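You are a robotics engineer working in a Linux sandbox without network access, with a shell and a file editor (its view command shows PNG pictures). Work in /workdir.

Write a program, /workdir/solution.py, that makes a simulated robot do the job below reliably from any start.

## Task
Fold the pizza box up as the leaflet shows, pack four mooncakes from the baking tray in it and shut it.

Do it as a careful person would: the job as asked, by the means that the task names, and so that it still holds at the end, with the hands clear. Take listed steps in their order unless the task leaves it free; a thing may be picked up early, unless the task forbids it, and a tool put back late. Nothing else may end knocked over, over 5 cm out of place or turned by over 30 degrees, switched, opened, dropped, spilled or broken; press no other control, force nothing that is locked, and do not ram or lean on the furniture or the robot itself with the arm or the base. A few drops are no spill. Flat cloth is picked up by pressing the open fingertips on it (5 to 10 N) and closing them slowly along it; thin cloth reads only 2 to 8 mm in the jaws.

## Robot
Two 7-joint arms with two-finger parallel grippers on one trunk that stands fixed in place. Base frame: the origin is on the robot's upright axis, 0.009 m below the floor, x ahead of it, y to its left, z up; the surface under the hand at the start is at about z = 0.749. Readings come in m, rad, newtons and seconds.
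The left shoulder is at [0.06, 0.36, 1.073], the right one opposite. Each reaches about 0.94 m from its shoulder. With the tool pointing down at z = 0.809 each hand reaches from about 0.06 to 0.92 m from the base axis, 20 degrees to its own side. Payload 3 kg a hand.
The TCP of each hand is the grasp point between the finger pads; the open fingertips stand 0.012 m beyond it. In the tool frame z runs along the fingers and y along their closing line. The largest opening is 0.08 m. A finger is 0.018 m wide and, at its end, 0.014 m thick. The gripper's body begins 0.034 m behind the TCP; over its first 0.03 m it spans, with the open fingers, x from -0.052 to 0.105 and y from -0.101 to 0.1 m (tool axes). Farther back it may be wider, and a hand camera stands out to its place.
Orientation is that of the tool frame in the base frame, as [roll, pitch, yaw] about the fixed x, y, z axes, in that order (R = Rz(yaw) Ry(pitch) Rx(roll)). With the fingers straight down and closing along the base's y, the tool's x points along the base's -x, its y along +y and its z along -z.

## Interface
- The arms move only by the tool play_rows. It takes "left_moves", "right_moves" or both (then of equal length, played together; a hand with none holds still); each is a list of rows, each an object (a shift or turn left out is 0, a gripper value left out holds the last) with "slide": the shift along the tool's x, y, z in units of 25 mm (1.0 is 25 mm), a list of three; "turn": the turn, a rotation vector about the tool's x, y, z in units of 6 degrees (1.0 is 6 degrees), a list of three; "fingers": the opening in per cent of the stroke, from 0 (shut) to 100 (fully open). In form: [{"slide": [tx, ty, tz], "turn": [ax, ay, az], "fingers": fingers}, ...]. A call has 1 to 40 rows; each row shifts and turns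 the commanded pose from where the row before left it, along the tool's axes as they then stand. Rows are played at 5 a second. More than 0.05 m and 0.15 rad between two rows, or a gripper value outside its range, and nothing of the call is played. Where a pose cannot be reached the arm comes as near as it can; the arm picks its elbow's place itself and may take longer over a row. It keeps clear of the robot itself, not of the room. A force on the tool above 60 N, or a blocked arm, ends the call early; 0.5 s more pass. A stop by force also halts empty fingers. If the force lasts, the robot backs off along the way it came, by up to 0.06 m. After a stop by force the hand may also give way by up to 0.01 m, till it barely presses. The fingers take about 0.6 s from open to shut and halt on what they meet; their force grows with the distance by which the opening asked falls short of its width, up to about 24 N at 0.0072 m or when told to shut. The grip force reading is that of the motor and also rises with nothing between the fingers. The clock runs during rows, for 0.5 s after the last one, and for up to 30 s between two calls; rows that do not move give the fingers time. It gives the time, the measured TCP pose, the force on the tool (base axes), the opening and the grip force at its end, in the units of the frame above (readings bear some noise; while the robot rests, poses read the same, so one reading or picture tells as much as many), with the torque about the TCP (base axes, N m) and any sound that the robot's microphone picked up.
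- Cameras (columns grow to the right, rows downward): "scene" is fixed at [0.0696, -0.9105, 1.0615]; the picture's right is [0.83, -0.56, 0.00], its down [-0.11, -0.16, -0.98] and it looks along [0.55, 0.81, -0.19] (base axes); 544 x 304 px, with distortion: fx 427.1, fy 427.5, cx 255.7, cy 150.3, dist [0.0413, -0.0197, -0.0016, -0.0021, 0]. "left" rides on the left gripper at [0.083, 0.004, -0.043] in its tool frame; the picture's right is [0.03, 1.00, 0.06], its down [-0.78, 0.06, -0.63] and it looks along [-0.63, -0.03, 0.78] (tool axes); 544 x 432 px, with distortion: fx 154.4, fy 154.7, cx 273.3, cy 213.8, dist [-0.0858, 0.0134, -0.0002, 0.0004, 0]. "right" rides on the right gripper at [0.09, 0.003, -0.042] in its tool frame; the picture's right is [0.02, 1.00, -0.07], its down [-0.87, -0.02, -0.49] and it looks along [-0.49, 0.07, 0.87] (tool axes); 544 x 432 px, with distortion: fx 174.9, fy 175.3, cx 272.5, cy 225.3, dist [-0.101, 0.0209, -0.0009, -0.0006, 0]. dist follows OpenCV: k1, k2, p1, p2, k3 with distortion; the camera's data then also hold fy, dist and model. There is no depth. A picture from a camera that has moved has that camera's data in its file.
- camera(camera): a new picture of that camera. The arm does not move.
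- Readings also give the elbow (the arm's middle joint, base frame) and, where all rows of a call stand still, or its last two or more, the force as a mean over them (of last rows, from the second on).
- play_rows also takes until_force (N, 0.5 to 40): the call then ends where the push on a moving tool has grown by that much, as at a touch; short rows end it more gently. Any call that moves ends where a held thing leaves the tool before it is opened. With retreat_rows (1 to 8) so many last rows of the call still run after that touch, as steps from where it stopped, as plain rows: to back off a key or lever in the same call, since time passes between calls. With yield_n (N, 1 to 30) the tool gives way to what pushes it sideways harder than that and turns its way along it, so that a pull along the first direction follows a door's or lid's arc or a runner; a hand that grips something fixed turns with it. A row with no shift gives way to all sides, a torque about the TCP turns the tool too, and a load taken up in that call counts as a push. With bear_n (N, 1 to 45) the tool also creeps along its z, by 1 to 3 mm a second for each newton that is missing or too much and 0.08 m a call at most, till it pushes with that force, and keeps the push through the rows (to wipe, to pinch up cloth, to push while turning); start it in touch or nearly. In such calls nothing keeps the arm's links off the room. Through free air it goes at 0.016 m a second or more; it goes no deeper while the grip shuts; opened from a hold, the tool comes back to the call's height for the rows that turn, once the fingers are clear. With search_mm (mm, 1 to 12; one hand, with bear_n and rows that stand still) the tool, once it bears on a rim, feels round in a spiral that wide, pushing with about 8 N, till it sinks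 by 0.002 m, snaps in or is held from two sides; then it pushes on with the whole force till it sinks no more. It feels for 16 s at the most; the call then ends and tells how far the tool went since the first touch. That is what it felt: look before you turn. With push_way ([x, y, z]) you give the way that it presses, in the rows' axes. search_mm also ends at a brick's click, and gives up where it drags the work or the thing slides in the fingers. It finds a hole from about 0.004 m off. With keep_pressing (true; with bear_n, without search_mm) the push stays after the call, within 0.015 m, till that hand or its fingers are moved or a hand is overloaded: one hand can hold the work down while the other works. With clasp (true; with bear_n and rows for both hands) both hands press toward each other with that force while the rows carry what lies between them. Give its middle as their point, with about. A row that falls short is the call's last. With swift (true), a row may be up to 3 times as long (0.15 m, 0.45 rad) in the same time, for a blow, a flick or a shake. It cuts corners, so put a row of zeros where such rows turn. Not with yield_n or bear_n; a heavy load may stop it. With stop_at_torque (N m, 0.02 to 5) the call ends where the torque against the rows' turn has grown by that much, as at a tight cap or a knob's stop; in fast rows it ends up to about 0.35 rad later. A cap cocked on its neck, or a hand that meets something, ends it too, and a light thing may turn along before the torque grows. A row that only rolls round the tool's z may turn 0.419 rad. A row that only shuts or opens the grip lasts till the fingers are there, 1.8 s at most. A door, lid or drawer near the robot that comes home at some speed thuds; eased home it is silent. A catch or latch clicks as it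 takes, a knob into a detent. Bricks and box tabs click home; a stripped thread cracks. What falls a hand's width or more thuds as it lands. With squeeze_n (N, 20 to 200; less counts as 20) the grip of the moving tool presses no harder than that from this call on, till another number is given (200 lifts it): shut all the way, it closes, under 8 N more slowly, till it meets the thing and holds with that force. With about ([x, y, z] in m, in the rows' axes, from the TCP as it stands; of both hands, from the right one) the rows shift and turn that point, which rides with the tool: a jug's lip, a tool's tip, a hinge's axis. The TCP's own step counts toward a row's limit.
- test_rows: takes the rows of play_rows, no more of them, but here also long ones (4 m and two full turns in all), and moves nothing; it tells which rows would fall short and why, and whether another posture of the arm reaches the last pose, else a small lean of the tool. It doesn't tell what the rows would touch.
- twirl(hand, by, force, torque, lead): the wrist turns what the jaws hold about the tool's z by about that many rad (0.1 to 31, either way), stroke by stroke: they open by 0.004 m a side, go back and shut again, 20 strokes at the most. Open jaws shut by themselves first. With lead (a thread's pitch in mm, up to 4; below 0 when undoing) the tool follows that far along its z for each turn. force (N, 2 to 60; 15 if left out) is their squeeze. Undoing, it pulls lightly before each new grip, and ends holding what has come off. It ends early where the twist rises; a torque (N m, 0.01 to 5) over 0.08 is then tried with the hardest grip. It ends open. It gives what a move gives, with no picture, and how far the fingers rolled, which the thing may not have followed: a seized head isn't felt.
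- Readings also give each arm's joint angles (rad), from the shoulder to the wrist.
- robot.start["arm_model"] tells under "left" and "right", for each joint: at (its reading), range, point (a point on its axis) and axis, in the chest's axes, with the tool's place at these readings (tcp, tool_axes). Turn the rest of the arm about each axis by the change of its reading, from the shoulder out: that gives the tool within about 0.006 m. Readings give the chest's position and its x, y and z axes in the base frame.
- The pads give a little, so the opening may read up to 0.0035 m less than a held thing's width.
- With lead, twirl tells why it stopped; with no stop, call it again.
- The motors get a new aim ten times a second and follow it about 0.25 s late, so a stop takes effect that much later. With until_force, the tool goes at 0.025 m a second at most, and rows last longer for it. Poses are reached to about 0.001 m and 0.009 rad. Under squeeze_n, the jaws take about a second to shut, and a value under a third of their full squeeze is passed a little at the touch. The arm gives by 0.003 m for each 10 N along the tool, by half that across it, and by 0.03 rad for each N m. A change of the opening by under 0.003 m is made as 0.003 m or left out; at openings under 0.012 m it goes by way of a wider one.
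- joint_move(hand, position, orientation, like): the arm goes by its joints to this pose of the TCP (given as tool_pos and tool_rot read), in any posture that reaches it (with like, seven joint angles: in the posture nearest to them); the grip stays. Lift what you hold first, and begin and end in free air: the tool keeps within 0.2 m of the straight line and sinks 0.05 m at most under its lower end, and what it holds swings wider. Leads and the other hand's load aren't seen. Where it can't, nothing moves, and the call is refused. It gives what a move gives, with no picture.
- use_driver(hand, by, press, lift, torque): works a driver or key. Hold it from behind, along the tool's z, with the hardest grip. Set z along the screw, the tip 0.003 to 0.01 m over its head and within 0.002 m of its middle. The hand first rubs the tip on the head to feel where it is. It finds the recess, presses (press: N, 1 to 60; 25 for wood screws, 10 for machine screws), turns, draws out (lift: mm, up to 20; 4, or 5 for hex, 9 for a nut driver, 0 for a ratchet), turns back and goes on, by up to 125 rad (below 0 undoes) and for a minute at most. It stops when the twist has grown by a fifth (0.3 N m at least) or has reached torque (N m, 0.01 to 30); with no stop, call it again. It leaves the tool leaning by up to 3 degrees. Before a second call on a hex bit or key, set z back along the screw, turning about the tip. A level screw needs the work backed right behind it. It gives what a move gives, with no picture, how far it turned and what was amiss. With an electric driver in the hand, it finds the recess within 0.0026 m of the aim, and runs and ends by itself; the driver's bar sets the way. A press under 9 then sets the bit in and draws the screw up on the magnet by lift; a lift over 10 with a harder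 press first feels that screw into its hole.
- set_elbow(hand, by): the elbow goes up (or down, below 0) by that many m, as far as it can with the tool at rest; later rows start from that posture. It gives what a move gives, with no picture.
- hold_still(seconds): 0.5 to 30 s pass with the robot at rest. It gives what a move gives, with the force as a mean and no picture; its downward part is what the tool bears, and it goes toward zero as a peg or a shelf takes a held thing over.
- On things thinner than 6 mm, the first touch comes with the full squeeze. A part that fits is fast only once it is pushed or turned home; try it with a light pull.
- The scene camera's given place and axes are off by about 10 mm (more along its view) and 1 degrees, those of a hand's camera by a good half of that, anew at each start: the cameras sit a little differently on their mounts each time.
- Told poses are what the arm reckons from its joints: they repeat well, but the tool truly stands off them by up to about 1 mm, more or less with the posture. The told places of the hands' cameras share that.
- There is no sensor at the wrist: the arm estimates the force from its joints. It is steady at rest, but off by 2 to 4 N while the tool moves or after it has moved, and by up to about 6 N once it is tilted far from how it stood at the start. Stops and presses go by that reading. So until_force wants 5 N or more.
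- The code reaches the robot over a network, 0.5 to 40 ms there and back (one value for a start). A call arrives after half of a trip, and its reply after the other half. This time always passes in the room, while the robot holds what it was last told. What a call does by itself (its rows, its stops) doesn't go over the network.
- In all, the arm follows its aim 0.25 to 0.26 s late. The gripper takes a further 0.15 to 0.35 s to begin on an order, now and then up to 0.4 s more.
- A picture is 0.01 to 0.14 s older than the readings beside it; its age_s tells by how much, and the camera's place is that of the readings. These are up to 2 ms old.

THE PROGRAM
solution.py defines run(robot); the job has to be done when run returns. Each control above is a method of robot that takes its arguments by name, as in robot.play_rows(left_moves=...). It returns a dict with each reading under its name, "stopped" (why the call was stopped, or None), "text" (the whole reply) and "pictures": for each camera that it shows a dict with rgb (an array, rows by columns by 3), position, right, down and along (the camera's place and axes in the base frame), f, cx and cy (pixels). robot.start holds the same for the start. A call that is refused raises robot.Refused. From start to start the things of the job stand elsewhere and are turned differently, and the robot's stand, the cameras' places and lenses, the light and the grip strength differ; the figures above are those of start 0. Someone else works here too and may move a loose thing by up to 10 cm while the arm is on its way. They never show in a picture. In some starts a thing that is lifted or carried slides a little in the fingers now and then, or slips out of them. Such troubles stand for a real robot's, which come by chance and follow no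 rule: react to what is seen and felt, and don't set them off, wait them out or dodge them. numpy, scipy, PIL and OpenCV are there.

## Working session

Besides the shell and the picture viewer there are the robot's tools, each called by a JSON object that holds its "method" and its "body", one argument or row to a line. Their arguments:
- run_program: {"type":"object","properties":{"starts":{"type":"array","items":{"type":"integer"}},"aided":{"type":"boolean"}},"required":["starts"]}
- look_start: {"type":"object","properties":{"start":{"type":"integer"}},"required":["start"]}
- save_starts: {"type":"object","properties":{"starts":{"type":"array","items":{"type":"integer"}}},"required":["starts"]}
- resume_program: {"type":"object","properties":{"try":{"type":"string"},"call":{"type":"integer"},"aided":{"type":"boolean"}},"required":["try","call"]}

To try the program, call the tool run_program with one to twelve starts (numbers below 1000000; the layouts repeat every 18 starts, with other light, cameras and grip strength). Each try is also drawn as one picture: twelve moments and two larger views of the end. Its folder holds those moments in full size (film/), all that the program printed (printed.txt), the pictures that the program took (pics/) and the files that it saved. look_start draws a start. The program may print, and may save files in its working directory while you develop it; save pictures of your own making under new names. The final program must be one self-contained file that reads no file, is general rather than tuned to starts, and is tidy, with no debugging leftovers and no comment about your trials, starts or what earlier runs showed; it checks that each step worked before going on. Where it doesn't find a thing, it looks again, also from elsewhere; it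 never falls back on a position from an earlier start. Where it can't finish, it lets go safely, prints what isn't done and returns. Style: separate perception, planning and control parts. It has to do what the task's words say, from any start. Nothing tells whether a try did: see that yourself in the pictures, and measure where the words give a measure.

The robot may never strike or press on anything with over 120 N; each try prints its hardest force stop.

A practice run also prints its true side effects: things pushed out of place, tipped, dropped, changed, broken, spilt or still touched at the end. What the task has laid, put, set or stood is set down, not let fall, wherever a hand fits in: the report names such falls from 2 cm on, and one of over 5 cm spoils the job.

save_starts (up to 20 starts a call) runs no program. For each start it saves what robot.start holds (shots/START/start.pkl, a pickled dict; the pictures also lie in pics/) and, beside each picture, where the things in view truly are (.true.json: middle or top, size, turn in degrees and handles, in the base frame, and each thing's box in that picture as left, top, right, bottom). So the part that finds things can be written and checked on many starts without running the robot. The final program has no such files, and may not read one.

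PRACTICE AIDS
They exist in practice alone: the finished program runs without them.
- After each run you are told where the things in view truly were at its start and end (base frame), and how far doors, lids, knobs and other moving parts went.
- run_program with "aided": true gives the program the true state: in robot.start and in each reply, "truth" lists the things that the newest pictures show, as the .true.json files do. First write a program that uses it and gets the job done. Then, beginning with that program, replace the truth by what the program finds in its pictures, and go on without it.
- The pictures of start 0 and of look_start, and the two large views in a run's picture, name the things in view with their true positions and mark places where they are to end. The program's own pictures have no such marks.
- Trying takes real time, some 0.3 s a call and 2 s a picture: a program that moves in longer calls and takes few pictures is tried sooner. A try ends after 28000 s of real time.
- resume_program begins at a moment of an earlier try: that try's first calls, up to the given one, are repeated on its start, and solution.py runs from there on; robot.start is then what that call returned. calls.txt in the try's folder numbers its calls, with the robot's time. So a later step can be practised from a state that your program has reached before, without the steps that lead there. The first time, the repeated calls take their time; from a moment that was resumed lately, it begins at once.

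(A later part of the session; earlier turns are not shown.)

```bash
cd /workdir && cat src/control.py
```

```text
# ---------------------------------------------------------------------------
# Control
# ---------------------------------------------------------------------------

ROWS_A_SECOND, ROWS_A_CALL = 5.0, 40


class Arms:
    """Plays paths of tool poses in the base frame and keeps the latest readings."""

    def __init__(self, robot, kinematics):
        self.robot = robot
        self.kinematics = kinematics
        self.reading = robot.start
        self.aim = {hand: self.pose(hand) for hand in HANDS}
        self.holding = dict.fromkeys(HANDS, False)
        self.clicks = 0

    def pose(self, hand):
        pose = shift(*np.multiply(self.reading[hand + "_tool_pos"], 1000.0))
        pose[:3, :3] = Rotation.from_euler("xyz", self.reading[hand + "_tool_rot"]).as_matrix()
        return pose

    def joints(self, hand):
        return np.array(self.reading[hand + "_joint angles"], float)

    def opening(self, hand):
        return 1000.0 * self.reading[hand + "_gripper_width"]

    def lag(self, hand):
        """How far the tool is held off its aim."""
        return self.pose(hand)[:3, 3] - self.aim[hand][:3, 3]

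    def settle(self, hand):
        """Takes the pose of a free hand as its aim, if the two have come apart."""
        if np.linalg.norm(self.lag(hand)) > 2.2:
            self.aim[hand] = self.pose(hand)

    def _note(self, reply):
        self.reading = reply
        self.clicks += reply["text"].count("click")

    def _rows(self, hand, poses):
        return [{"slide": (apply(inverse(a), b[:3, 3]) / 25.0).tolist(), "turn": (rotation_between(a, b) / 6.0).tolist()}
                for a, b in zip([self.aim[hand]] + poses, poses)]

    def move(self, paths, speed=200.0, spin=40.0, opening=None, **options):
        """Moves the hands along {hand: [poses]} at `speed` mm/s and `spin` degrees/s at most."""
        steps = cut_paths(self.aim, paths, speed / ROWS_A_SECOND, spin / ROWS_A_SECOND)
        while any(steps.values()):
            rows = {hand + "_moves": self._rows(hand, poses[:ROWS_A_CALL]) for hand, poses in steps.items()}
            if opening is not None:
                for moves in rows.values():
                    moves[0]["fingers"] = 100.0 * opening / FULL_OPENING
            self._note(self.robot.play_rows(**rows, **options))
            short = self.reading["stopped"] or ("out of reach" in self.reading["text"] and "out of reach")
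            for hand, poses in steps.items():
                self.aim[hand] = self.pose(hand) if short else poses[:ROWS_A_CALL][-1]
            brushed = short and re.search(r"row (\d+) \((\w+) hand\): the held thing left", short)
            if short and (not brushed or self.holding[brushed[2]] and self.opening(brushed[2]) < 1.5):
                raise Stopped("a move ended early (%s)" % short)
            steps = {hand: poses[int(brushed[1]) if brushed else ROWS_A_CALL:] for hand, poses in steps.items()}

    def grip(self, hand, opening, holding=False):
        self._note(self.robot.play_rows(**{hand + "_moves": [{"fingers": 100.0 * opening / FULL_OPENING}, {}, {}]}))
        self.holding[hand] = holding
        if self.reading["stopped"]:
            self.aim[hand] = self.pose(hand)

    def grip_softly(self, hand, gap):
        """Closes on something soft.

        The fingers move by whole millimetres and press on if they end wider than asked.  So their place between
        two readings is gauged first, from the way they round a half step, and a little more is asked than is meant.
        """
        width = self.opening(hand)
        for step, doubt in ((-4.5, 0.12), (4.5, 0.06)):
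            self.grip(hand, width + step)
            width += step + np.copysign(0.5 - doubt, self.opening(hand) - width - step)
        self.grip(hand, width - round(width - gap) + 0.33, holding=True)

    def wait(self, seconds):
        self._note(self.robot.hold_still(seconds=seconds))

    def feel_grip(self, hand):
        """The force between the fingers, as the mean of a few readings."""
        forces = []
        for _ in range(4):
            self.wait(0.5)
            forces.append(self.reading[hand + "_finger_force"])
        return np.mean(forces)

    def reach(self, hand, pose, opening=None, swivel=None):
        """Goes straight to a pose, rolling the wrist the way its range allows, and takes the planned posture."""
        arm, start = self.kinematics[hand], self.aim[hand]
        posture, _ = arm.solve(pose, swivel or SWIVEL[hand])
        roll = wrap(yaw_of(inverse(start) @ pose))
        needed = -arm.side * np.degrees(posture[6] - self.joints(hand)[6])
        roll += 360.0 * round((needed - roll) / 360.0)
        self.move({hand: [blend(start, pose @ turn("z", -roll), share) @ turn("z", share * roll)
                          for share in (1 / 3, 2 / 3, 1.0)]}, opening=opening)
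        if np.abs(posture - self.joints(hand)).max() > 0.12:
            self._take_posture(hand, posture)

    def _take_posture(self, hand, posture):
        """Swings the arm about its tool, by steps so small that the fingers stay in their place."""
        pose, start = self.aim[hand], self.joints(hand)
        postures = np.linspace(start, posture, 2 + int(np.abs(posture - start).max() / 0.4))[1:]
        poses = self.kinematics[hand].forward(postures)[0]
        poses[:, :3, 3], poses[-1] = pose[:3, 3], pose
        try:
            for joints, between in zip(postures, poses):
                self._note(self.robot.joint_move(
                    hand=hand, position=(between[:3, 3] / 1000.0).tolist(), like=joints.tolist(),
                    orientation=Rotation.from_matrix(between[:3, :3]).as_euler("xyz").tolist()))
                self.aim[hand] = between
        except self.robot.Refused:
            self.move({hand: [pose]})

    def feel_down(self, hand, depth):
        """Lowers a hand until it touches, and gives the height of its tips there; None if it touches nothing."""
        try:
            self.move({hand: [shift(z=-depth) @ self.aim[hand]]}, 9.0, until_force=7.0)
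        except Stopped:
            self.move({hand: [shift(z=-2.5) @ self.aim[hand]]}, 15.0)
            if self.lag(hand)[2] > 1.3:
                return apply(self.pose(hand), TIP)[2]
        return None


class Eyes:
    """Takes the hands' pictures and keeps what has been learnt about the cameras' mounts."""

    def __init__(self, arms, pictures):
        self.arms = arms
        self.mounts = {hand: inverse(arms.pose(hand)) @ camera_pose(pictures[hand]) for hand in HANDS}
        self.corrections = {hand: np.zeros(6) for hand in HANDS}

    def view(self, hand, picture=None):
        arms, other = self.arms, RIGHT if hand == LEFT else LEFT
        hiding = [shape for each in HANDS
                  for shape in gripper_shapes(arms.pose(each), arms.opening(each), arms.holding[each])]
        hiding += [middle + 1.15 * radius * BALL for middle, radius in zip(*arms.kinematics[other].balls(arms.joints(other)))]
        return View(picture or arms.robot.camera(camera=hand)["pictures"][hand], self.corrections[hand], hiding)

    def look_at(self, hand, target, bearing, slant, distance):
        self.arms.reach(hand, looking(self.mounts[hand], target, bearing, slant, distance), FULL_OPENING)
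        return self.view(hand)


class Bench(Work):
    """Carries the steps out with the robot."""

    def __init__(self, arms, eyes, box):
        super().__init__(box, {hand: inverse(box.frame) @ arms.aim[hand] for hand in HANDS})
        self.arms, self.eyes = arms, eyes
        self.slip = {}
        self.level = dict.fromkeys(HANDS, 0.0)

    def _in_base(self, hand, pose):
        return self.box.frame @ shift(z=self.level[hand]) @ pose @ self.slip.get(hand, np.eye(4))

    def believe(self, box):
        """Takes a new measure of the box; a hand that holds it goes on holding it where it does."""
        self.box = box
        for hand, aim in self.arms.aim.items():
            if hand in self.slip:
                self.slip[hand] = self.slip[hand] @ inverse(self._in_base(hand, self.last[hand])) @ aim
            else:
                self.last[hand] = inverse(self._in_base(hand, np.eye(4))) @ aim

    def play(self, paths, speed, spin=40.0, opening=None):
        self.arms.move({hand: [self._in_base(hand, pose) for pose in path] for hand, path in paths.items()},
                       speed, spin, opening)
        super().play(paths, speed, spin, opening)

    def reach(self, hand, pose, opening=None, swivel=None):
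        self.arms.reach(hand, self._in_base(hand, pose), opening, swivel)
        super().reach(hand, pose, opening)

    def carry(self, route):
        paths = {hand: [frame @ inverse(self.box.frame) @ self.arms.aim[hand] for frame in route] for hand in HANDS}
        self.arms.move(paths, 60.0, 15.0)
        self.box = Box(route[-1], self.box.angles)

    def grip(self, hand, opening):
        self.arms.grip(hand, opening)
        self.last[hand] = self.last[hand] @ self.slip.pop(hand, np.eye(4))
        super().grip(hand, opening)

    def guide(self, hand, gap):
        for slack in (0.0, 1.0, 3.0):
            self.grip(hand, gap + 10.0)
            self.arms.grip_softly(hand, gap + slack)
            if self.arms.feel_grip(hand) < 15.0:
                break
        super().guide(hand, gap)

    def pinch(self, hand, part, thickness=(1.5, 5.0)):
        self.arms.grip(hand, 0.0, holding=True)
        self.slip.setdefault(hand, np.eye(4))
        self.opening[hand] = self.arms.opening(hand)
        if not thickness[0] < self.opening[hand] < thickness[1]:
            self.grip(hand, 44.0)
            self.go(hand, [self.last[hand] @ shift(z=-70)], 60)
            raise Missed("the fingers missed the " + part)

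    def wait(self, seconds):
        self.arms.wait(seconds)

    def feel_table(self, hand):
        height = self.arms.feel_down(hand, 12.0)
        level = 0.0 if height is None else max(height - self.box.frame[2, 3], -1.5)
        self.go(hand, [self.last[hand]], 30)
        if level > 2.4:
            self.together(*([shift(z=100) @ self.last[each]] for each in HANDS), 100)
            raise Missed("the fingers came down on the blank")
        self.level[hand] = level

    def clicks(self):
        return self.arms.clicks

    def look(self, hands, spread=()):
        views = [self.eyes.view(hand) for hand in hands]
        for hand in hands:
            self.arms.settle(hand)
        play = 0.7 if self.slip else 3.0
        narrow = {"x": play, "y": play, "yaw": play / 2, **dict(spread)}
        box, share = fit_outline(views, self.box, narrow)
        if share < 0.6:
            for hand in hands:
                self.by(hand, (0, 0, 60))
                views.append(self.eyes.view(hand))
                self.by(hand, (0, 0, -60))
            wide = {name: 3.0 * size for name, size in narrow.items()}
            if not self.slip:
                wide.update(x=50.0, y=50.0, yaw=12.0)
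            near, far = (fit_outline(views, guess, narrow) for guess in (self.box, search_box(views, self.box, wide)))
            box, share = far if far[1] > near[1] + 0.1 else near
        self.require(share > 0.4, "the box does not look as it should")
        self.believe(Box(frames_at([place_of(box.frame)], self.box.frame[2, 3])[0], box.angles))
        return views

    def verify(self, hand, angles, spread=(), tolerance=15.0):
        before = self.box.angles
        self.expect(angles)
        views = self.look([hand], {**dict.fromkeys(angles, 10.0), **dict(spread)})
        for name, angle in angles.items():
            undone = {name: before[name] - self.box.angles[name]}
            if np.subtract(*cover_scores(views, self.box, [undone, {}])) > 100.0:
                self.box = self.box.changed(undone)
            short = np.sign(angle - before[name]) * (angle - self.box.angles[name])
            self.require(short < tolerance, "the %s has not stayed as it was folded" % name, Missed)

    def require(self, condition, problem, outcome=Failed):
        if not condition:
            raise outcome(problem)


class Packer:
    """Takes the cakes into the box with the left hand."""

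    def __init__(self, work, scene, crust):
        self.work, self.scene, self.crust = work, scene, crust
        self.arms, self.eyes = work.arms, work.eyes
        self.table = work.box.frame[2, 3]
        self.size = ()
        self.gap = None

    def _in_box(self, point, margin=0.0):
        return np.abs(apply(inverse(self.work.box.frame), point)[:2]).max() < HALF_WIDTH - margin

    def _foot(self, middle):
        point = np.array([*middle, self.table])
        in_tray = np.all(np.abs(apply(inverse(self.scene.tray), point)[:2]) < TRAY_HALF)
        return point + (0.0, 0.0, TRAY_FLOOR * in_tray + CARD * self._in_box(point))

    def _spot(self, views, around):
        """Rough places of the cakes that the first view shows near a point."""
        return [self._foot(middle) for middle, score in search_cakes(views[:1], self.table, self.crust)
                if score > 0.37 and np.linalg.norm(middle - around[:2]) < 180.0]

    def _see(self, views, around, spread=()):
        """The cakes outside the box that the views show near a point, or None."""
        feet = [foot for foot in self._spot(views, around) if not self._in_box(foot, -15.0)]
        spread = {**{(axis, number): 5.0 for axis in "xy" for number in range(len(feet))}, **dict(spread)}
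        return fit_outline(views, Cakes(feet, *self.size), spread)[0] if feet else None

    def packed(self):
        """Places, in the box's frame, of the cakes that lie in it."""
        feet = self._spot(look_inside(self.work), self.work.box.frame[:3, 3])
        return [apply(inverse(self.work.box.frame), foot)[:2] for foot in feet if self._in_box(foot, 12.0)]

    def find(self):
        """Looks for cakes outside the box: on the tray first, then on the way from it to the box."""
        tray, box = self.scene.tray[:3, 3], apply(self.work.box.frame, (-120, 0, 0))
        for share, bearing in ((0.0, 180), (0.5, 150), (1.0, 110), (0.0, 120)):
            target = tray + share * (box - tray)
            views = [self.eyes.look_at(LEFT, target, bearing, 10, 230)]
            cakes = self._see(views, target)
            if cakes and not self.size:
                views += [self.eyes.look_at(LEFT, cakes.feet.mean(axis=0), *sight) for sight in ((200, 30, 170), (110, 20, 160))]
                cakes = self._see(views, target, {"radius": 2.0, "height": 2.0})
                self.size, self.gap = (cakes.radius, cakes.height), 2 * cakes.radius - 1.0
            if cakes:
                return cakes
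        raise Failed("no further cake was found")

    def approach(self, cakes):
        """Comes over a cake and makes sure that it lies under the fingers; gives the pose that grips it."""
        for _ in range(5):
            pose = choose_grip(self.arms.kinematics[LEFT], self.scene, cakes)
            self.arms.reach(LEFT, shift(z=75) @ pose, 2 * cakes.radius + 11.0)
            self.arms.move({LEFT: [shift(z=36) @ pose]})
            cakes = self._see([self.eyes.view(LEFT)], pose[:3, 3])
            for foot in cakes.feet if cakes else ():
                off = (foot - pose[:3, 3])[:2]
                if np.linalg.norm(off) < 5.0:
                    return shift(*off) @ pose
            self.arms.move({LEFT: [shift(z=100) @ pose]})
            cakes = self.find()
        raise Failed("no cake lay where it had been seen")

    def take(self, pose):
        """Grips a cake no harder than needed: the gap is narrowed from try to try until the fingers feel it."""
        arms = self.arms
        arms.move({LEFT: [shift(z=20) @ pose, pose]}, 60.0)
        for gap in self.gap - np.arange(5):
            arms.grip_softly(LEFT, gap)
            force = arms.feel_grip(LEFT)
            if force > 1.5:
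                self.gap = gap + (force > 4.0)
                return True
            arms.grip(LEFT, self.gap + 12.0)
        return False

    def put(self, slot):
        """Carries the cake low over the table into a slot, as long as the fingers feel it."""
        work, arms = self.work, self.arms
        hold = cake_hold(slot, 0.0)
        outside = shift(-140.0 - slot[0]) @ hold
        arms.move({LEFT: [shift(z=36) @ arms.aim[LEFT]]}, 80.0)
        work.reach(LEFT, shift(z=48) @ outside)
        work.look([LEFT], {"back": 3.0})
        work.go(LEFT, [shift(z=70) @ outside, shift(z=70) @ hold], 150)
        if arms.feel_grip(LEFT) > 0.5:
            work.go(LEFT, [cake_hold(slot, CARD + CAKE_GRIP)], 60)

    def let_go(self):
        arms = self.arms
        arms.grip(LEFT, self.gap + 9.0)
        arms.move({LEFT: [shift(z=self.table + 100.0 - arms.aim[LEFT][2, 3]) @ arms.aim[LEFT]]}, 100.0)

    def pack(self):
        for _ in range(2 * len(SLOTS) + 1):
            packed = self.packed()
            if len(packed) == len(SLOTS):
                return
            if self.take(self.approach(self.find())):
                self.put(max(SLOTS, key=lambda slot: min([np.linalg.norm(place - slot) for place in packed] + [54.0])))
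            self.let_go()
        raise Failed("not all cakes have come into the box")
```

```bash
cd /workdir && cat src/job.py src/dev.py; cat kin.py
```

```text
# ---------------------------------------------------------------------------
# The job
# ---------------------------------------------------------------------------

ROUGH_TABLE = 740.0
PARKED = {LEFT: tool((490, 330, 1030), 180), RIGHT: tool((490, -560, 1030), 180)}


def persist(step, *arguments):
    """Does a step, and begins it anew where it has not had its effect."""
    for _ in range(2):
        with contextlib.suppress(Missed):
            return step(*arguments)
    return step(*arguments)


class Job:
    def __init__(self, robot):
        self.kinematics = {hand: Kinematics(robot.start, hand) for hand in HANDS}
        self.arms = Arms(robot, self.kinematics)
        self.eyes = Eyes(self.arms, robot.start["pictures"])
        self.table = self.scene = self.crust = self.work = None

    def stages(self):
        sides = [(raise_far_side,), (raise_near_side,)]
        ears = [(fold_front_ear, NEAR), (fold_front_ear, FAR)]
        walls = [(raise_front,), (lock_front,)]
        closing = [(raise_lid,), (visit_slots,), (shut_lid,)]
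        return [
            ("find the things", self.survey),
            ("crease the sides", lambda: persist(self.begin, sides + ears + walls)),
            ("raise the sides", lambda: self.do(sides)),
            ("fold the front ears in", lambda: self.do(ears)),
            ("raise the front wall", lambda: self.perform(walls, 1)),
            ("lock the inner wall", lambda: lock_front(self.work)),
            ("fold the back ears in", lambda: self.perform([(fold_back_ear, FAR), (fold_back_ear, NEAR)])),
            ("crease the back wall and the far wing", lambda: self.perform([(crease_back,)])),
            ("crease the near wing", lambda: self.perform([(crease_near_wing,)])),
            ("crease the flap", lambda: self.perform([(crease_flap,), (lay_lid_down,)])),
            ("square the wings", lambda: self.perform([(square_wing, FAR), (square_wing, NEAR)])),
            ("raise the back wall", lambda: self.perform(closing, 1)),
            ("pack the cakes", self.pack),
            ("shut the lid", lambda: shut_lid(self.work)),
            ("check", self.check),
        ]

    def find_blank(self):
        """Rough frame of the blank, from where the hands are or else from other places."""
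        views = [self.eyes.view(hand) for hand in HANDS]
        for y in (-250.0, -450.0, -50.0):
            frame, score = search_blank(views, ROUGH_TABLE)
            if score > 0.45:
                return frame
            self.arms.reach(LEFT, PARKED[LEFT])
            views.append(self.eyes.look_at(RIGHT, (540.0, y, ROUGH_TABLE), 180, 18, 360))
        raise Failed("the blank was not found")

    def survey(self):
        """Finds the table, the blank, the leaflet and the tray, and how the cameras sit on the hands."""
        arms, eyes, frame = self.arms, self.eyes, self.find_blank()
        arms.reach(LEFT, PARKED[LEFT])
        x, y, _ = apply(frame, (-40, 0, 0))
        arms.reach(RIGHT, tool((np.clip(530.0, x - 50, x + 50), y, ROUGH_TABLE + 45), 190), 0.0)
        top = arms.feel_down(RIGHT, 65.0)
        if top is None:
            raise Failed("nothing was felt where the blank should be")
        self.table = top - CARD
        arms.move({RIGHT: [shift(z=100) @ arms.aim[RIGHT]]})
        y = frame[1, 3]
        views = [eyes.look_at(RIGHT, (535.0, y - 70, self.table), *sight)
                 for sight in ((350, 5, 270), (270, 15, 330), (130, 15, 290), (180, 18, 350))]
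        views.append(eyes.look_at(RIGHT, (800.0, -100.0, self.table + 100), 180, 55, 350))
        arms.reach(RIGHT, PARKED[RIGHT])
        views += [eyes.view(RIGHT), eyes.look_at(LEFT, (560.0, y + 370, self.table), 180, 20, 330),
                  eyes.look_at(LEFT, (760.0, 0.0, self.table + 100), 165, 55, 380)]
        views += [eyes.look_at(LEFT, (510.0, max(y - 20, -200.0), self.table), *sight)
                  for sight in ((20, 10, 260), (90, 25, 330), (170, 20, 330))]
        box, share = fit_outline(views, Box(search_blank(views, self.table)[0]), {"x": 20.0, "y": 20.0, "yaw": 5.0},
                                 list(eyes.corrections.values()))
        if share < 0.8:
            raise Failed("the blank does not look the same from all sides")
        leaflet, score = search_leaflet(views, self.table)
        if score < 0.45:
            raise Failed("the leaflet was not found")
        edges = [search_table_edge(views, self.table, 0.0, PLAN[..., 0] < box.frame[0, 3]),
                 search_table_edge(views, self.table, 90.0, PLAN[..., 1] < box.frame[1, 3] - 350.0)]
        if edges[0][1] < 0.3:
            raise Failed("the table's edge was not found")
        cakes = search_batch(views, self.table)
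        above = eyes.look_at(LEFT, (*np.median(cakes, axis=0), self.table), 180, 10, 280)
        tray, score = search_tray([above], self.table, cakes)
        if score < 0.3:
            raise Failed("the baking tray was not found")
        self.scene = Scene([edge for edge, score in edges if score > 0.3], leaflet, tray)
        self.crust = measure_crust(above, self.table, cakes)
        self.work = Bench(arms, eyes, box)

    def begin(self, following):
        """Slides the flat blank to where there is room to crease it and for the following steps, and creases it."""
        work = self.work
        goal = choose_place(self.kinematics, self.scene, work, [(crease_sides,)] + following, held=False)
        for _ in range(5):
            if np.any(np.abs(place_of(work.box.frame) - place_of(goal)) > (7.0, 12.0, 2.5)):
                with contextlib.suppress(Missed):
                    slide_blank(work, *plan_slide(self.kinematics, self.scene, work.box, goal))
        crease_sides(work)

    def do(self, steps):
        for step, *arguments in steps:
            persist(step, self.work, *arguments)

    def perform(self, steps, count=None):
        """Takes the held box to where the steps have room, and does the first `count` of them."""
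        work = self.work
        goal = choose_place(self.kinematics, self.scene, work, steps, held=True)
        if not np.allclose(work.box.frame, goal, atol=0.01):
            work.carry([shift(z=4) @ blend(work.box.frame, goal, share) for share in (0.0,) + QUARTERS] + [goal])
        self.do(steps[:count])

    def pack(self):
        self.work.grip(LEFT, 30.0)
        self.work.by(LEFT, (0, 0, 110))
        Packer(self.work, self.scene, self.crust).pack()

    def check(self):
        work = self.work
        work.by(RIGHT, (150, 0, 60))
        work.by(LEFT, (-20, 0, 50))
        work.reach(LEFT, tool((-60, -60, 150), 210), FULL_OPENING)
        work.look([LEFT], {"back": 3.0, "lid": 6.0})
        work.require(work.box.angles["back"] + work.box.angles["lid"] > 173.0, "the lid does not stay shut")

    def let_go(self):
        """Sets down what the hands hold, opens them and lifts them clear."""
        arms = self.arms
        for hand in (RIGHT, LEFT):
            with contextlib.suppress(Failed):
                if arms.holding[hand]:
                    arms.feel_down(hand, 60.0)
                arms.grip(hand, min(arms.opening(hand) + 20.0, FULL_OPENING))
                arms.move({hand: [shift(z=40) @ arms.aim[hand] @ shift(z=-60)]}, 60.0)


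def run(robot):
    job = Job(robot)
    stages = job.stages()
    for number, (_, stage) in enumerate(stages):
        try:
            stage()
        except (Failed, robot.Refused) as problem:
            job.let_go()
            print("Stopped: %s.  Not done: %s." % (problem, "; ".join(name for name, _ in stages[number:])))
            return
import pickle, base64, time
np.set_printoptions(precision=1,suppress=True,linewidth=200)
NAMES={'left side':'LS','right side':'RS','left front ear':'LFE','right front ear':'RFE','front wall':'FW','wall top':'WT','inner wall':'IW','left back ear':'LBE','right back ear':'RBE','back wall':'BW','lid':'LID','left lid wing':'LW','right lid wing':'RW','lid flap':'FL'}
MINE=dict(zip(['far side','near side','far front ear','near front ear','front','top','inner','far back ear','near back ear','back','lid','far wing','near wing','flap'],NAMES))
LOG=[]
def log(*a): LOG.append(' '.join(map(str,a))); open('log.txt','a').write(LOG[-1]+'\n')
class Spy:
    def __init__(s,robot,n0=0):
        s._r=robot; s.cakes=[]; s.n=n0; s.T={}; s.live=set(); s.k=0; s.start=robot.start; s.Refused=robot.Refused; s.last=robot.start; s._u(robot.start); s.job=None
    def _u(s,r):
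        if 'truth' in r:
            s.live=set(); s.cakes=[t for t in r['truth'] if t['name']=='mooncake']
            for t in r['truth']:
                k=t['name'].replace('pizza box ',''); s.T[k]=t; s.live.add(k)
    def __getattr__(s,name):
        f=getattr(s._r,name)
        def g(**kw):
            s.n+=1; r=f(**kw); s._u(r)
            if name=='camera':
                w=s.job and s.job.work
                pickle.dump({**r,'state':{k:v for k,v in s.last.items() if k not in('pictures','truth')},'n':s.n,'box':w and (w.box.frame,w.box.angles),'mounts':s.job.eyes.corrections},open('P%03d.pkl'%s.n,'wb'))
            elif 'left_tool_pos' in r: s.last=r
            return r
        return g
def ang(s):
    T=s.T; w=s.job.work
    if 'pizza box' not in T or not w: return ''
    b=T['pizza box']; d=apply(inverse(w.box.frame),np.array(b['centre'])*1000)
    hide='LS RS LFE RFE FW WT IW'.split() if w.box.angles['top']>80 else []
    return '#%.0f,%.0f,%.0f y%.0f t%s '%(*d,wrap(b['yaw']+90-yaw_of(w.box.frame)),b['tilt'])+' '.join(f"{v}{'' if k in s.live else '~'}{T[k]['now']:.0f}" for k,v in NAMES.items() if k in T and abs(T[k]['now'])>1.5 and v not in hide)
def show(a,h):
    s=a.robot; B=s.job.work.box.frame if s.job.work else np.eye(4); R=B[:3,:3].T; f=lambda v,n=0:','.join(f'{x:.{n}f}' for x in v)
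    ex=[l[:150] for l in a.reading['text'].split('\n') if l and not l.startswith(('time','left_','right_','chest','left joints','right joints'))]
    log(s.n,h[0],f(apply(inverse(B)@a.pose(h),TIP)),'e',f(R@a.lag(h),1),'F',f(R@a.reading[h+'_ft_force']),'w%.1f/%.1f'%(a.opening(h),a.reading[h+'_finger_force']) if 0.7<a.reading[h+'_finger_force'] and a.opening(h)>5 else 'w%.0f'%a.opening(h),ang(s),*ex)
def wrapm(cls,name,after):
    o=getattr(cls,name)
    def g(s,*a,**k):
        try: return o(s,*a,**k)
        finally: after(s,*a,**k)
    setattr(cls,name,g)
wrapm(Arms,'move',lambda s,p,*a,**k:[show(s,h) for h in p])
wrapm(Arms,'grip',lambda s,h,*a,**k:show(s,h))
wrapm(Arms,'wait',lambda s,t:t>0.6 and log(s.robot.n,'wait',ang(s.robot)))
_fit=fit_outline
def fit_outline(*a,**k):
    global FIT
    FIT=_fit(*a,**k); return FIT
def looked(w,hands,spread=(),*a,**k):
    s=w.arms.robot; log(s.n,'LOOK %.2f'%FIT[1],ang(s).split(' t')[0],*['%s=%.0f(%s)'%(NAMES[MINE[k]],FIT[0].angles[k],'%.0f'%s.T[MINE[k]]['now'] if MINE[k] in s.live else '?') for k in spread if k in MINE])
wrapm(Bench,'look',looked)
_see=Packer._see
def see(p,views,*a):
    c=_see(p,views,*a); s=p.arms.robot; T=np.array([t['centre'] for t in s.cakes]).reshape(-1,3)*1000
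    log(s.n,'CAKES',c and '%.2f D%.1f h%.1f'%(FIT[1],2*c.radius,c.height),s.cakes[:1] and s.cakes[0]['size'],len(T),'scores',*['%.2f'%x[1] for x in search_cakes(views[:1],p.table,p.crust,5)],'err',*['%.1f'%np.linalg.norm((T-f)[:,:2],axis=1).min() for f in (c.feet if c and len(T) else ())])
    return c
Packer._see=see
_packed=Packer.packed
def packed(p):
    r=_packed(p); log('PACKED',*r); return r
Packer.packed=packed
def run(robot):
    st=pickle.loads(base64.b64decode(STATE)) if STATE else None
    spy=Spy(robot,st['n'] if st else 0)
    if st:
        job=Job.__new__(Job); spy.job=job; job.work=None; spy.T={**st['T'],**spy.T}; spy.start=spy.last=st['reading']
        job.kinematics={h:Kinematics(st['start'],h) for h in HANDS}; job.arms=Arms(spy,job.kinematics); job.arms.aim=st['aim']
        job.eyes=Eyes.__new__(Eyes); job.eyes.arms=job.arms; job.eyes.__dict__.update(st['eyes']); job.table=st['table']; job.crust=st.get('crust',0.56); job.scene=Scene(*st['scene'])
        job.work=Bench(job.arms,job.eyes,Box(*st['box'])); job.work.__dict__.update(st['work']); start=st['start']
    else:
        job=Job(spy); spy.job=job; start={k:v for k,v in robot.start.items() if k in('arm_model','chest position','chest axes')}
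    t0=time.time()
    for i,(name,stage) in enumerate(job.stages()):
        if st and i<st['i']: continue
        if i>UPTO: break
        w=job.work
        if w:
            pickle.dump(dict(i=i,n=spy.n,T=spy.T,start=start,reading={k:v for k,v in job.arms.reading.items() if k not in('pictures','truth')},aim=job.arms.aim,eyes={k:v for k,v in job.eyes.__dict__.items() if k!='arms'},table=job.table,crust=job.crust,scene=(job.scene.edges,job.scene.leaflet,job.scene.tray),box=(w.box.frame,w.box.angles),work={k:v for k,v in w.__dict__.items() if k not in('arms','eyes','box')}),open('mark_%d.pkl'%i,'wb'))
        log('==',i,name,spy.n,place_of(w.box.frame) if w else '')
        try: stage()
        except (Failed,robot.Refused) as e:
            log('FAILED',e); print('FAILED',i,name,e); print('\n'.join(LOG[-4:-1]))
            for c in ('left','right','scene'): spy.camera(camera=c)
            return
    print('done',LOG[-1])

_tp=Arms._take_posture
def tp(a,h,p):
    d=np.abs(p-a.joints(h)).max(); _tp(a,h,p)
    if d>0.4: log(a.robot.n,'POSTURE',h,'%.2f -> %.2f'%(d,np.abs(p-a.joints(h)).max()),'lag %.1f'%np.linalg.norm(a.lag(h)))
Arms._take_posture=tp

_cs=cover_scores
def cover_scores(v,b,c):
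    r=_cs(v,b,c)
    if len(c)==2: log('COVER',*c[0],'%.0f'%(r[0]-r[1]))
    return r
_mi=Missed.__init__
def mi(s,*a): log('MISSED',*a); _mi(s,*a)
Missed.__init__=mi
import pickle
exec(open('/workdir/src/geometry.py').read())
import os
if os.path.exists('/workdir/src/model.py'): exec(open('/workdir/src/model.py').read())
exec(open('/workdir/src/planning.py').read())
np.set_printoptions(precision=2,suppress=True,linewidth=200)
_s=pickle.load(open('/workdir/shots/0/start.pkl','rb'))
K={h:Kinematics(_s,h) for h in HANDS}
for _k in K.values(): _k.limits[3,1]=2.95
def gap(ql,qr):
    a,ra=K[LEFT].balls(ql); b,rb=K[RIGHT].balls(qr)
    d=np.linalg.norm(a[:,None]-b,axis=2)-ra[:,None]-rb
    return round(d.min()),tuple(int(i) for i in np.unravel_index(d.argmin(),d.shape))
def follow(k,q,pose): return k.solve(pose,None,q)[0]
exec(open('/workdir/src/steps.py').read())
exec(open('/workdir/src/perception.py').read())
def rpose(r,h):
    p=shift(*np.multiply(r[h+'_tool_pos'],1000.)); p[:3,:3]=Rotation.from_euler('xyz',r[h+'_tool_rot']).as_matrix(); return p
import glob
def hiding(st,h):
    hide=[s for k in HANDS for s in gripper_shapes(rpose(st,k),1000*st[k+'_gripper_width'])]
    o=LEFT if h==RIGHT else RIGHT
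    return hide+[m+1.15*r*BALL for m,r in zip(*K[o].balls(np.array(st[o+'_joint angles'])))]
def views(d,mounts=None):
    out=[]; mounts=mounts or {h:np.zeros(6) for h in HANDS}
    for f in sorted(glob.glob(f'/workdir/runs/{d}/P[0-9]*.pkl')):
        p=pickle.load(open(f,'rb')); (h,pic),=p['pictures'].items()
        if h=='scene': continue
        v=View(pic,mounts[h],hiding(p['state'],h)); v.hand=h; v.n=p['n']; v.raw=pic; v.truth=p.get('truth',[]); v.state=p['state']; v.T={t['name'].replace('pizza box ',''):t for t in v.truth}; out.append(v)
    return out
def tile(ims,cols,out='/workdir/tmp/a.png',scale=1):
    ims=list(ims)
    while len(ims)%cols: ims.append(ims[0]*0)
    a=np.vstack([np.hstack(ims[i:i+cols]) for i in range(0,len(ims),cols)])
    if scale!=1: a=cv2.resize(a,None,fx=scale,fy=scale,interpolation=cv2.INTER_AREA if scale<1 else cv2.INTER_CUBIC)
    cv2.imwrite(out,a[...,::-1] if a.ndim==3 else a)
def vis(v): return np.ascontiguousarray(np.clip(v.rgb*190*(0.5+0.5*v.clear[...,None]),0,255).astype('uint8'))
def surveyed(d,z):
    M={h:np.zeros(6) for h in HANDS}; V=views(d,M)
    box,_,sh=fit_outline(V,Box(search_blank(V,z)[0]),dict(x=20,y=20,yaw=5),list(M.values()))
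    T={}
    for v in V: T.update(v.T)
    return V,box,T
import warnings; warnings.simplefilter("ignore")
def layout(s):
    L=pickle.load(open(f'/workdir/tmp/layout{s}.pkl','rb')); return L,Scene([L['edge']],L['leaflet'],L['tray'])
class Loud(Rehearsal):
    def _settle(s,w):
        s.worst={k:min(np.min(v),getattr(s,'worst',{}).get(k,np.inf)) for k,v in s.room.items()}; Rehearsal._settle(s,w)
    def cost(s,*a): s.worst={}; return Rehearsal.cost(s,*a)
    def _stand(s,hand,pose,swivel=None):
        Rehearsal._stand(s,hand,pose,swivel)
        if not hasattr(s,'log'): s.log=[]
        q=s.joints[hand][0]; k=K[hand]; m=np.degrees(np.minimum(q-k.limits[:,0],k.limits[:,1]-q)); c,r=s.balls[hand]; cl=s.scene.clearance(c[0])-r
        s.log.append((round(m.min()),hand[0]+str(m.argmin()+1)+'+-'[int(q[m.argmin()]<k.limits[m.argmin()].mean())],tuple(pose[:3,3].round().astype(int).tolist()),'sw%d'%k.swivel(k.forward(q)[1]),round(cl.min()),int(cl.argmin())))
def pviews(d,ns=None):
    out=[]
    for f in sorted(glob.glob(f'/workdir/runs/{d}/P[0-9]*.pkl')):
        if ns is not None and int(f[-7:-4]) not in ns: continue
        p=pickle.load(open(f,'rb')); (h,pic),=p['pictures'].items()
        if h=='scene': continue
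        v=View(pic,p['mounts'][h],hiding(p['state'],h)); v.hand=h; v.n=p['n']; v.raw=pic; v.truth=p.get('truth',[]); v.state=p['state']; v.T={t['name'].replace('pizza box ',''):t for t in v.truth}; v.box=p['box'] and Box(*p['box']); out.append(v)
    return out
def draw(v,model,im=None):
    im=vis(v) if im is None else im
    for x,y in silhouette(v,model)[2]: cv2.circle(im,(int(round(x)),int(round(y))),0,(0,255,0),1)
    return im
def mark(d,i):
    st=pickle.load(open(f'/workdir/runs/{d}/mark_{i}.pkl','rb')); W=Work(Box(*st['box']),st['work']['last'],st['work']['opening']); return st,Scene(*st['scene']),W
```

```bash
cd /workdir && cat src/model.py; sed -n 1,40p src/geometry.py; grep -n "tray\|TRAY" src/planning.py; grep -n -A22 "^def gripper_shapes" src/*.py; grep -n -A28 "^def choose_grip" src/planning.py
```

```text
# ---------------------------------------------------------------------------
# The box.  Its frame lies on the table under the middle of its floor, with
# x toward the lid and y away from the robot.
# ---------------------------------------------------------------------------

CARD = 3.0
SKIN = CARD / 2
HALF_LENGTH, HALF_WIDTH, WALL = 86.6, 81.6, 48.0
EAR_ROOT, WALL_TOP = 83.2, 6.9
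LID_ROOT = HALF_LENGTH + WALL
LID_LENGTH, LID_HALF_WIDTH = 163.9, 77.0
LID_END = LID_ROOT + LID_LENGTH
FAR, NEAR = 1, -1
SIDE_NAME = {FAR: "far", NEAR: "near"}


def strip(x0, half0, x1, half1):
    return [(x0, half0), (x1, half1), (x1, -half1), (x0, -half0)]


def cut_panels():
    """name: (parent, a point of the crease, bearing across the crease, outline on the flat blank)."""
    inner = -LID_ROOT - WALL_TOP
    panels = {
        "floor": (None, (0, 0), 0, strip(-HALF_LENGTH, HALF_WIDTH, HALF_LENGTH, HALF_WIDTH)),
        "front": ("floor", (-HALF_LENGTH, 0), 180, strip(-HALF_LENGTH, 82, -LID_ROOT, 82)),
        "top": ("front", (-LID_ROOT, 0), 180, strip(-LID_ROOT, 79, inner, 79)),
        "inner": ("top", (inner, 0), 180, strip(inner, 78, -188, 76)),
        "back": ("floor", (HALF_LENGTH, 0), 0, strip(HALF_LENGTH, 82, LID_ROOT, 82)),
        "lid": ("back", (LID_ROOT, 0), 0, strip(LID_ROOT, LID_HALF_WIDTH, LID_END, LID_HALF_WIDTH)),
        "flap": ("lid", (LID_END, 0), 0, strip(LID_END, 72, 339, 61)),
    }
    for side, name in SIDE_NAME.items():
        for part, parent, point, bearing, outline in (
                ("side", "floor", (0, HALF_WIDTH), 90,
                 [(-EAR_ROOT, HALF_WIDTH), (-EAR_ROOT, 129.6), (EAR_ROOT, 129.6), (EAR_ROOT, HALF_WIDTH)]),
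                ("front ear", name + " side", (-EAR_ROOT, 0), 180,
                 [(-EAR_ROOT, 84.5), (-143.5, 84.5), (-143.5, 118), (-125, 128), (-EAR_ROOT, 128)]),
                ("back ear", name + " side", (EAR_ROOT, 0), 0,
                 [(EAR_ROOT, 84.5), (138.8, 84.5), (138.8, 118), (120, 128), (EAR_ROOT, 128)]),
                ("tab", "inner", (-188, 0), 180, [(-188, 29), (-190.5, 29), (-190.5, 61), (-188, 61)]),
                ("wing", "lid", (0, LID_HALF_WIDTH), 90,
                 [(140, LID_HALF_WIDTH), (151.5, 97), (184, 117.4), (277.7, 117.4), (292.7, LID_HALF_WIDTH)])):
            panels[name + " " + part] = (parent, (point[0], side * point[1]), side * bearing,
                                         [(x, side * y) for x, y in outline])
    return panels


PANELS = cut_panels()
CREASES = {name: (flat_pose(*point, SKIN, bearing), inverse(flat_pose(*point, SKIN, bearing)))
           for name, (_, point, bearing, _) in PANELS.items()}
# Two opposite notches in the blank's outline, each as a point on and the outward normal of its two edges.
NOTCHES = ((((-143.5, -90.0), (-1.0, 0.0)), ((-150.0, -78.0), (0.0, -1.0))),
           (((139.2, 100.0), (1.0, 0.0)), ((151.5, 97.0), (-0.532, 0.847))))


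def outline_of(name, z):
    return np.array([(x, y, z) for x, y in PANELS[name][3]], float)


def mark_edges():
    """Points along all panels' edges: the panel's number, the point, the edge's direction."""
    marks = []
    for number, name in enumerate(PANELS):
        corners = outline_of(name, 0.0)
        for a, b in zip(corners, np.roll(corners, -1, axis=0)):
            length = np.linalg.norm(b - a)
            marks += [(number, a + (b - a) * along / length, (b - a) / length)
                      for along in np.linspace(3.0, length - 3.0, int(length / 5.0))]
    return [np.array(column) for column in zip(*marks)]


class Box:
    """The box's frame and the angles {panel: angle} of its creases."""

    warmth = (0.17, 0.46)
    marks = mark_edges()
    through = np.array([0.0, 0.0, CARD])

    def __init__(self, frame, angles=()):
        self.frame = frame
        self.angles = {**dict.fromkeys(PANELS, 0.0), **dict(angles)}

    def changed(self, change):
        """The box after a change of some angles and of x, y, z, yaw, pitch or roll in its own axes."""
        x, y, z, yaw, pitch, roll = (change.get(key, 0.0) for key in ("x", "y", "z", "yaw", "pitch", "roll"))
        return Box(self.frame @ flat_pose(x, y, z, yaw) @ turn("y", pitch) @ turn("x", roll),
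                   {name: angle + change.get(name, 0.0) for name, angle in self.angles.items()})

    def poses(self):
        """Where each panel of the flat blank is carried to, in the base frame."""
        poses = {}
        for name, (parent, _, _, _) in PANELS.items():
            there, back = CREASES[name]
            poses[name] = poses.get(parent, self.frame) @ there @ turn("y", -self.angles[name]) @ back
        return poses

    def carry(self, panels, points):
        """Base-frame places of points of the flat blank that lie on the numbered panels."""
        poses = np.array(list(self.poses().values()))[panels]
        return np.einsum("nij,nj->ni", poses[:, :3, :3], points) + poses[:, :3, 3]

    def slabs(self):
        return [apply(pose, np.r_[outline_of(name, 0.0), outline_of(name, CARD)]) for name, pose in self.poses().items()]


# ---------------------------------------------------------------------------
# The other things on the table
# ---------------------------------------------------------------------------

LEAFLET_HALF, LEAFLET_LEAN, LEAFLET_HEIGHT = 210.0, 30.0, 265.0
# For each row of drawings: how far up the sheet it runs, its warmth, and the drawings' middles and half widths.
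LEAFLET_ROWS = ((57.0, 0.2, ((150, 43), (24, 54), (-126, 36))),
                (135.0, 0.1, ((165, 32), (48, 38), (-52, 29), (-153, 27))),
                (226.0, 0.1, ((150, 39), (46, 35), (-50, 36), (-157, 40))))
TRAY_HALF, TRAY_FLOOR, TRAY_RIM = (84.0, 92.0), 4.0, 12.0
CAKE_RADIUS, CAKE_TOP = 24.0, 26.0


class Cakes:
    """Equal upright cylinders, by the middles of their feet."""

    warmth = (0.5, 1.05)
    RIM = np.array([(cos(angle), sin(angle), 0.0) for angle in np.arange(0.0, 360.0, 7.2)])
    through = np.array([0.0, 0.0, 1.0])

    def __init__(self, feet, radius=CAKE_RADIUS, height=CAKE_TOP - TRAY_FLOOR):
        self.feet, self.radius, self.height = np.array(feet, float), radius, height
        rims = np.tile(self.RIM, (len(feet), 1))
        self.marks = np.repeat(np.arange(len(feet)), len(self.RIM)), rims, 0.02 * np.cross(self.through, rims)

    def changed(self, change):
        """The cakes after a change of radius, height and (axis, number of a cake)."""
        moves = [[change.get((axis, number), 0.0) for axis in "xyz"] for number in range(len(self.feet))]
        return Cakes(self.feet + moves, self.radius + change.get("radius", 0.0), self.height + change.get("height", 0.0))

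    def carry(self, numbers, points):
        return self.feet[numbers] + points * (self.radius, self.radius, self.height)

    def slabs(self):
        return [self.carry(number, np.r_[self.RIM, self.RIM + self.through]) for number in range(len(self.feet))]
import contextlib
import itertools
import re

import cv2
import numpy as np
from scipy import ndimage, optimize
from scipy.spatial.transform import Rotation

# ---------------------------------------------------------------------------
# Geometry.  Lengths are in mm, angles in degrees, poses are 4 x 4 matrices.
# ---------------------------------------------------------------------------

LEFT, RIGHT = "left", "right"
HANDS = (LEFT, RIGHT)


class Failed(Exception):
    """A step could not be done."""


class Stopped(Failed):
    """The robot ended a move early."""


class Missed(Failed):
    """A step has not had its effect, and the hands stand so that it can be begun anew."""


def cos(a):
    return np.cos(np.radians(a))


def sin(a):
    return np.sin(np.radians(a))


def wrap(a):
    return (a + 180.0) % 360.0 - 180.0

128:    """What stands round the box: the table's edges, the leaflet and the baking tray."""
130:    def __init__(self, edges, leaflet, tray):
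131:        self.edges, self.leaflet, self.tray = edges, leaflet, tray
134:        """Distance of points from the leaflet and from the tray with its cakes; below 0 inside them."""
139:                           (self.tray @ shift(z=-100), (TRAY_HALF[0] + 5, TRAY_HALF[1] + 5, 100 + CAKE_TOP))):
src/planning.py:110:def gripper_shapes(pose, opening, holding=False):
src/planning.py-111-    """Convex parts of a gripper: its fingers, its body and what it holds."""
src/planning.py-112-    parts = [[(x, side * (opening / 2 + y), z) for z, half, thick in ((14, 11, 16), (-5, 12, 17), (-34, 14, 32))
src/planning.py-113-              for x in (-half, half) for y in (-2, thick)] for side in (1, -1)]
src/planning.py-114-    parts += [[(x, y + dy, z) for x in (-32, 32) for dy in (0, 51) for z in (-33, -60)] for y in range(-102, 102, 51)]
src/planning.py-115-    if holding:
src/planning.py-116-        parts.append([(x * opening / 2, y * opening / 2, z) for x in (-1, 1) for y in (-1, 1) for z in (-5, 25)])
src/planning.py-117-    return [apply(pose, part) for part in parts]
src/planning.py-118-
src/planning.py-119-
src/planning.py-120-def looking(mount, target, bearing, slant, distance):
src/planning.py-121-    """Tool pose that shows `target` to the camera at `mount`, from `bearing` and `slant` off the vertical."""
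src/planning.py-122-    sight = mount[:3, 2] - 0.15 * mount[:3, 1]
src/planning.py-123-    lean = slant - np.degrees(np.arctan2(-sight[0], sight[2]))
src/planning.py-124-    return tool(target, bearing, lean, bearing, tip=mount[:3, 3] + distance * sight / np.linalg.norm(sight))
src/planning.py-125-
src/planning.py-126-
src/planning.py-127-class Scene:
src/planning.py-128-    """What stands round the box: the table's edges, the leaflet and the baking tray."""
src/planning.py-129-
src/planning.py-130-    def __init__(self, edges, leaflet, tray):
src/planning.py-131-        self.edges, self.leaflet, self.tray = edges, leaflet, tray
src/planning.py-132-
```

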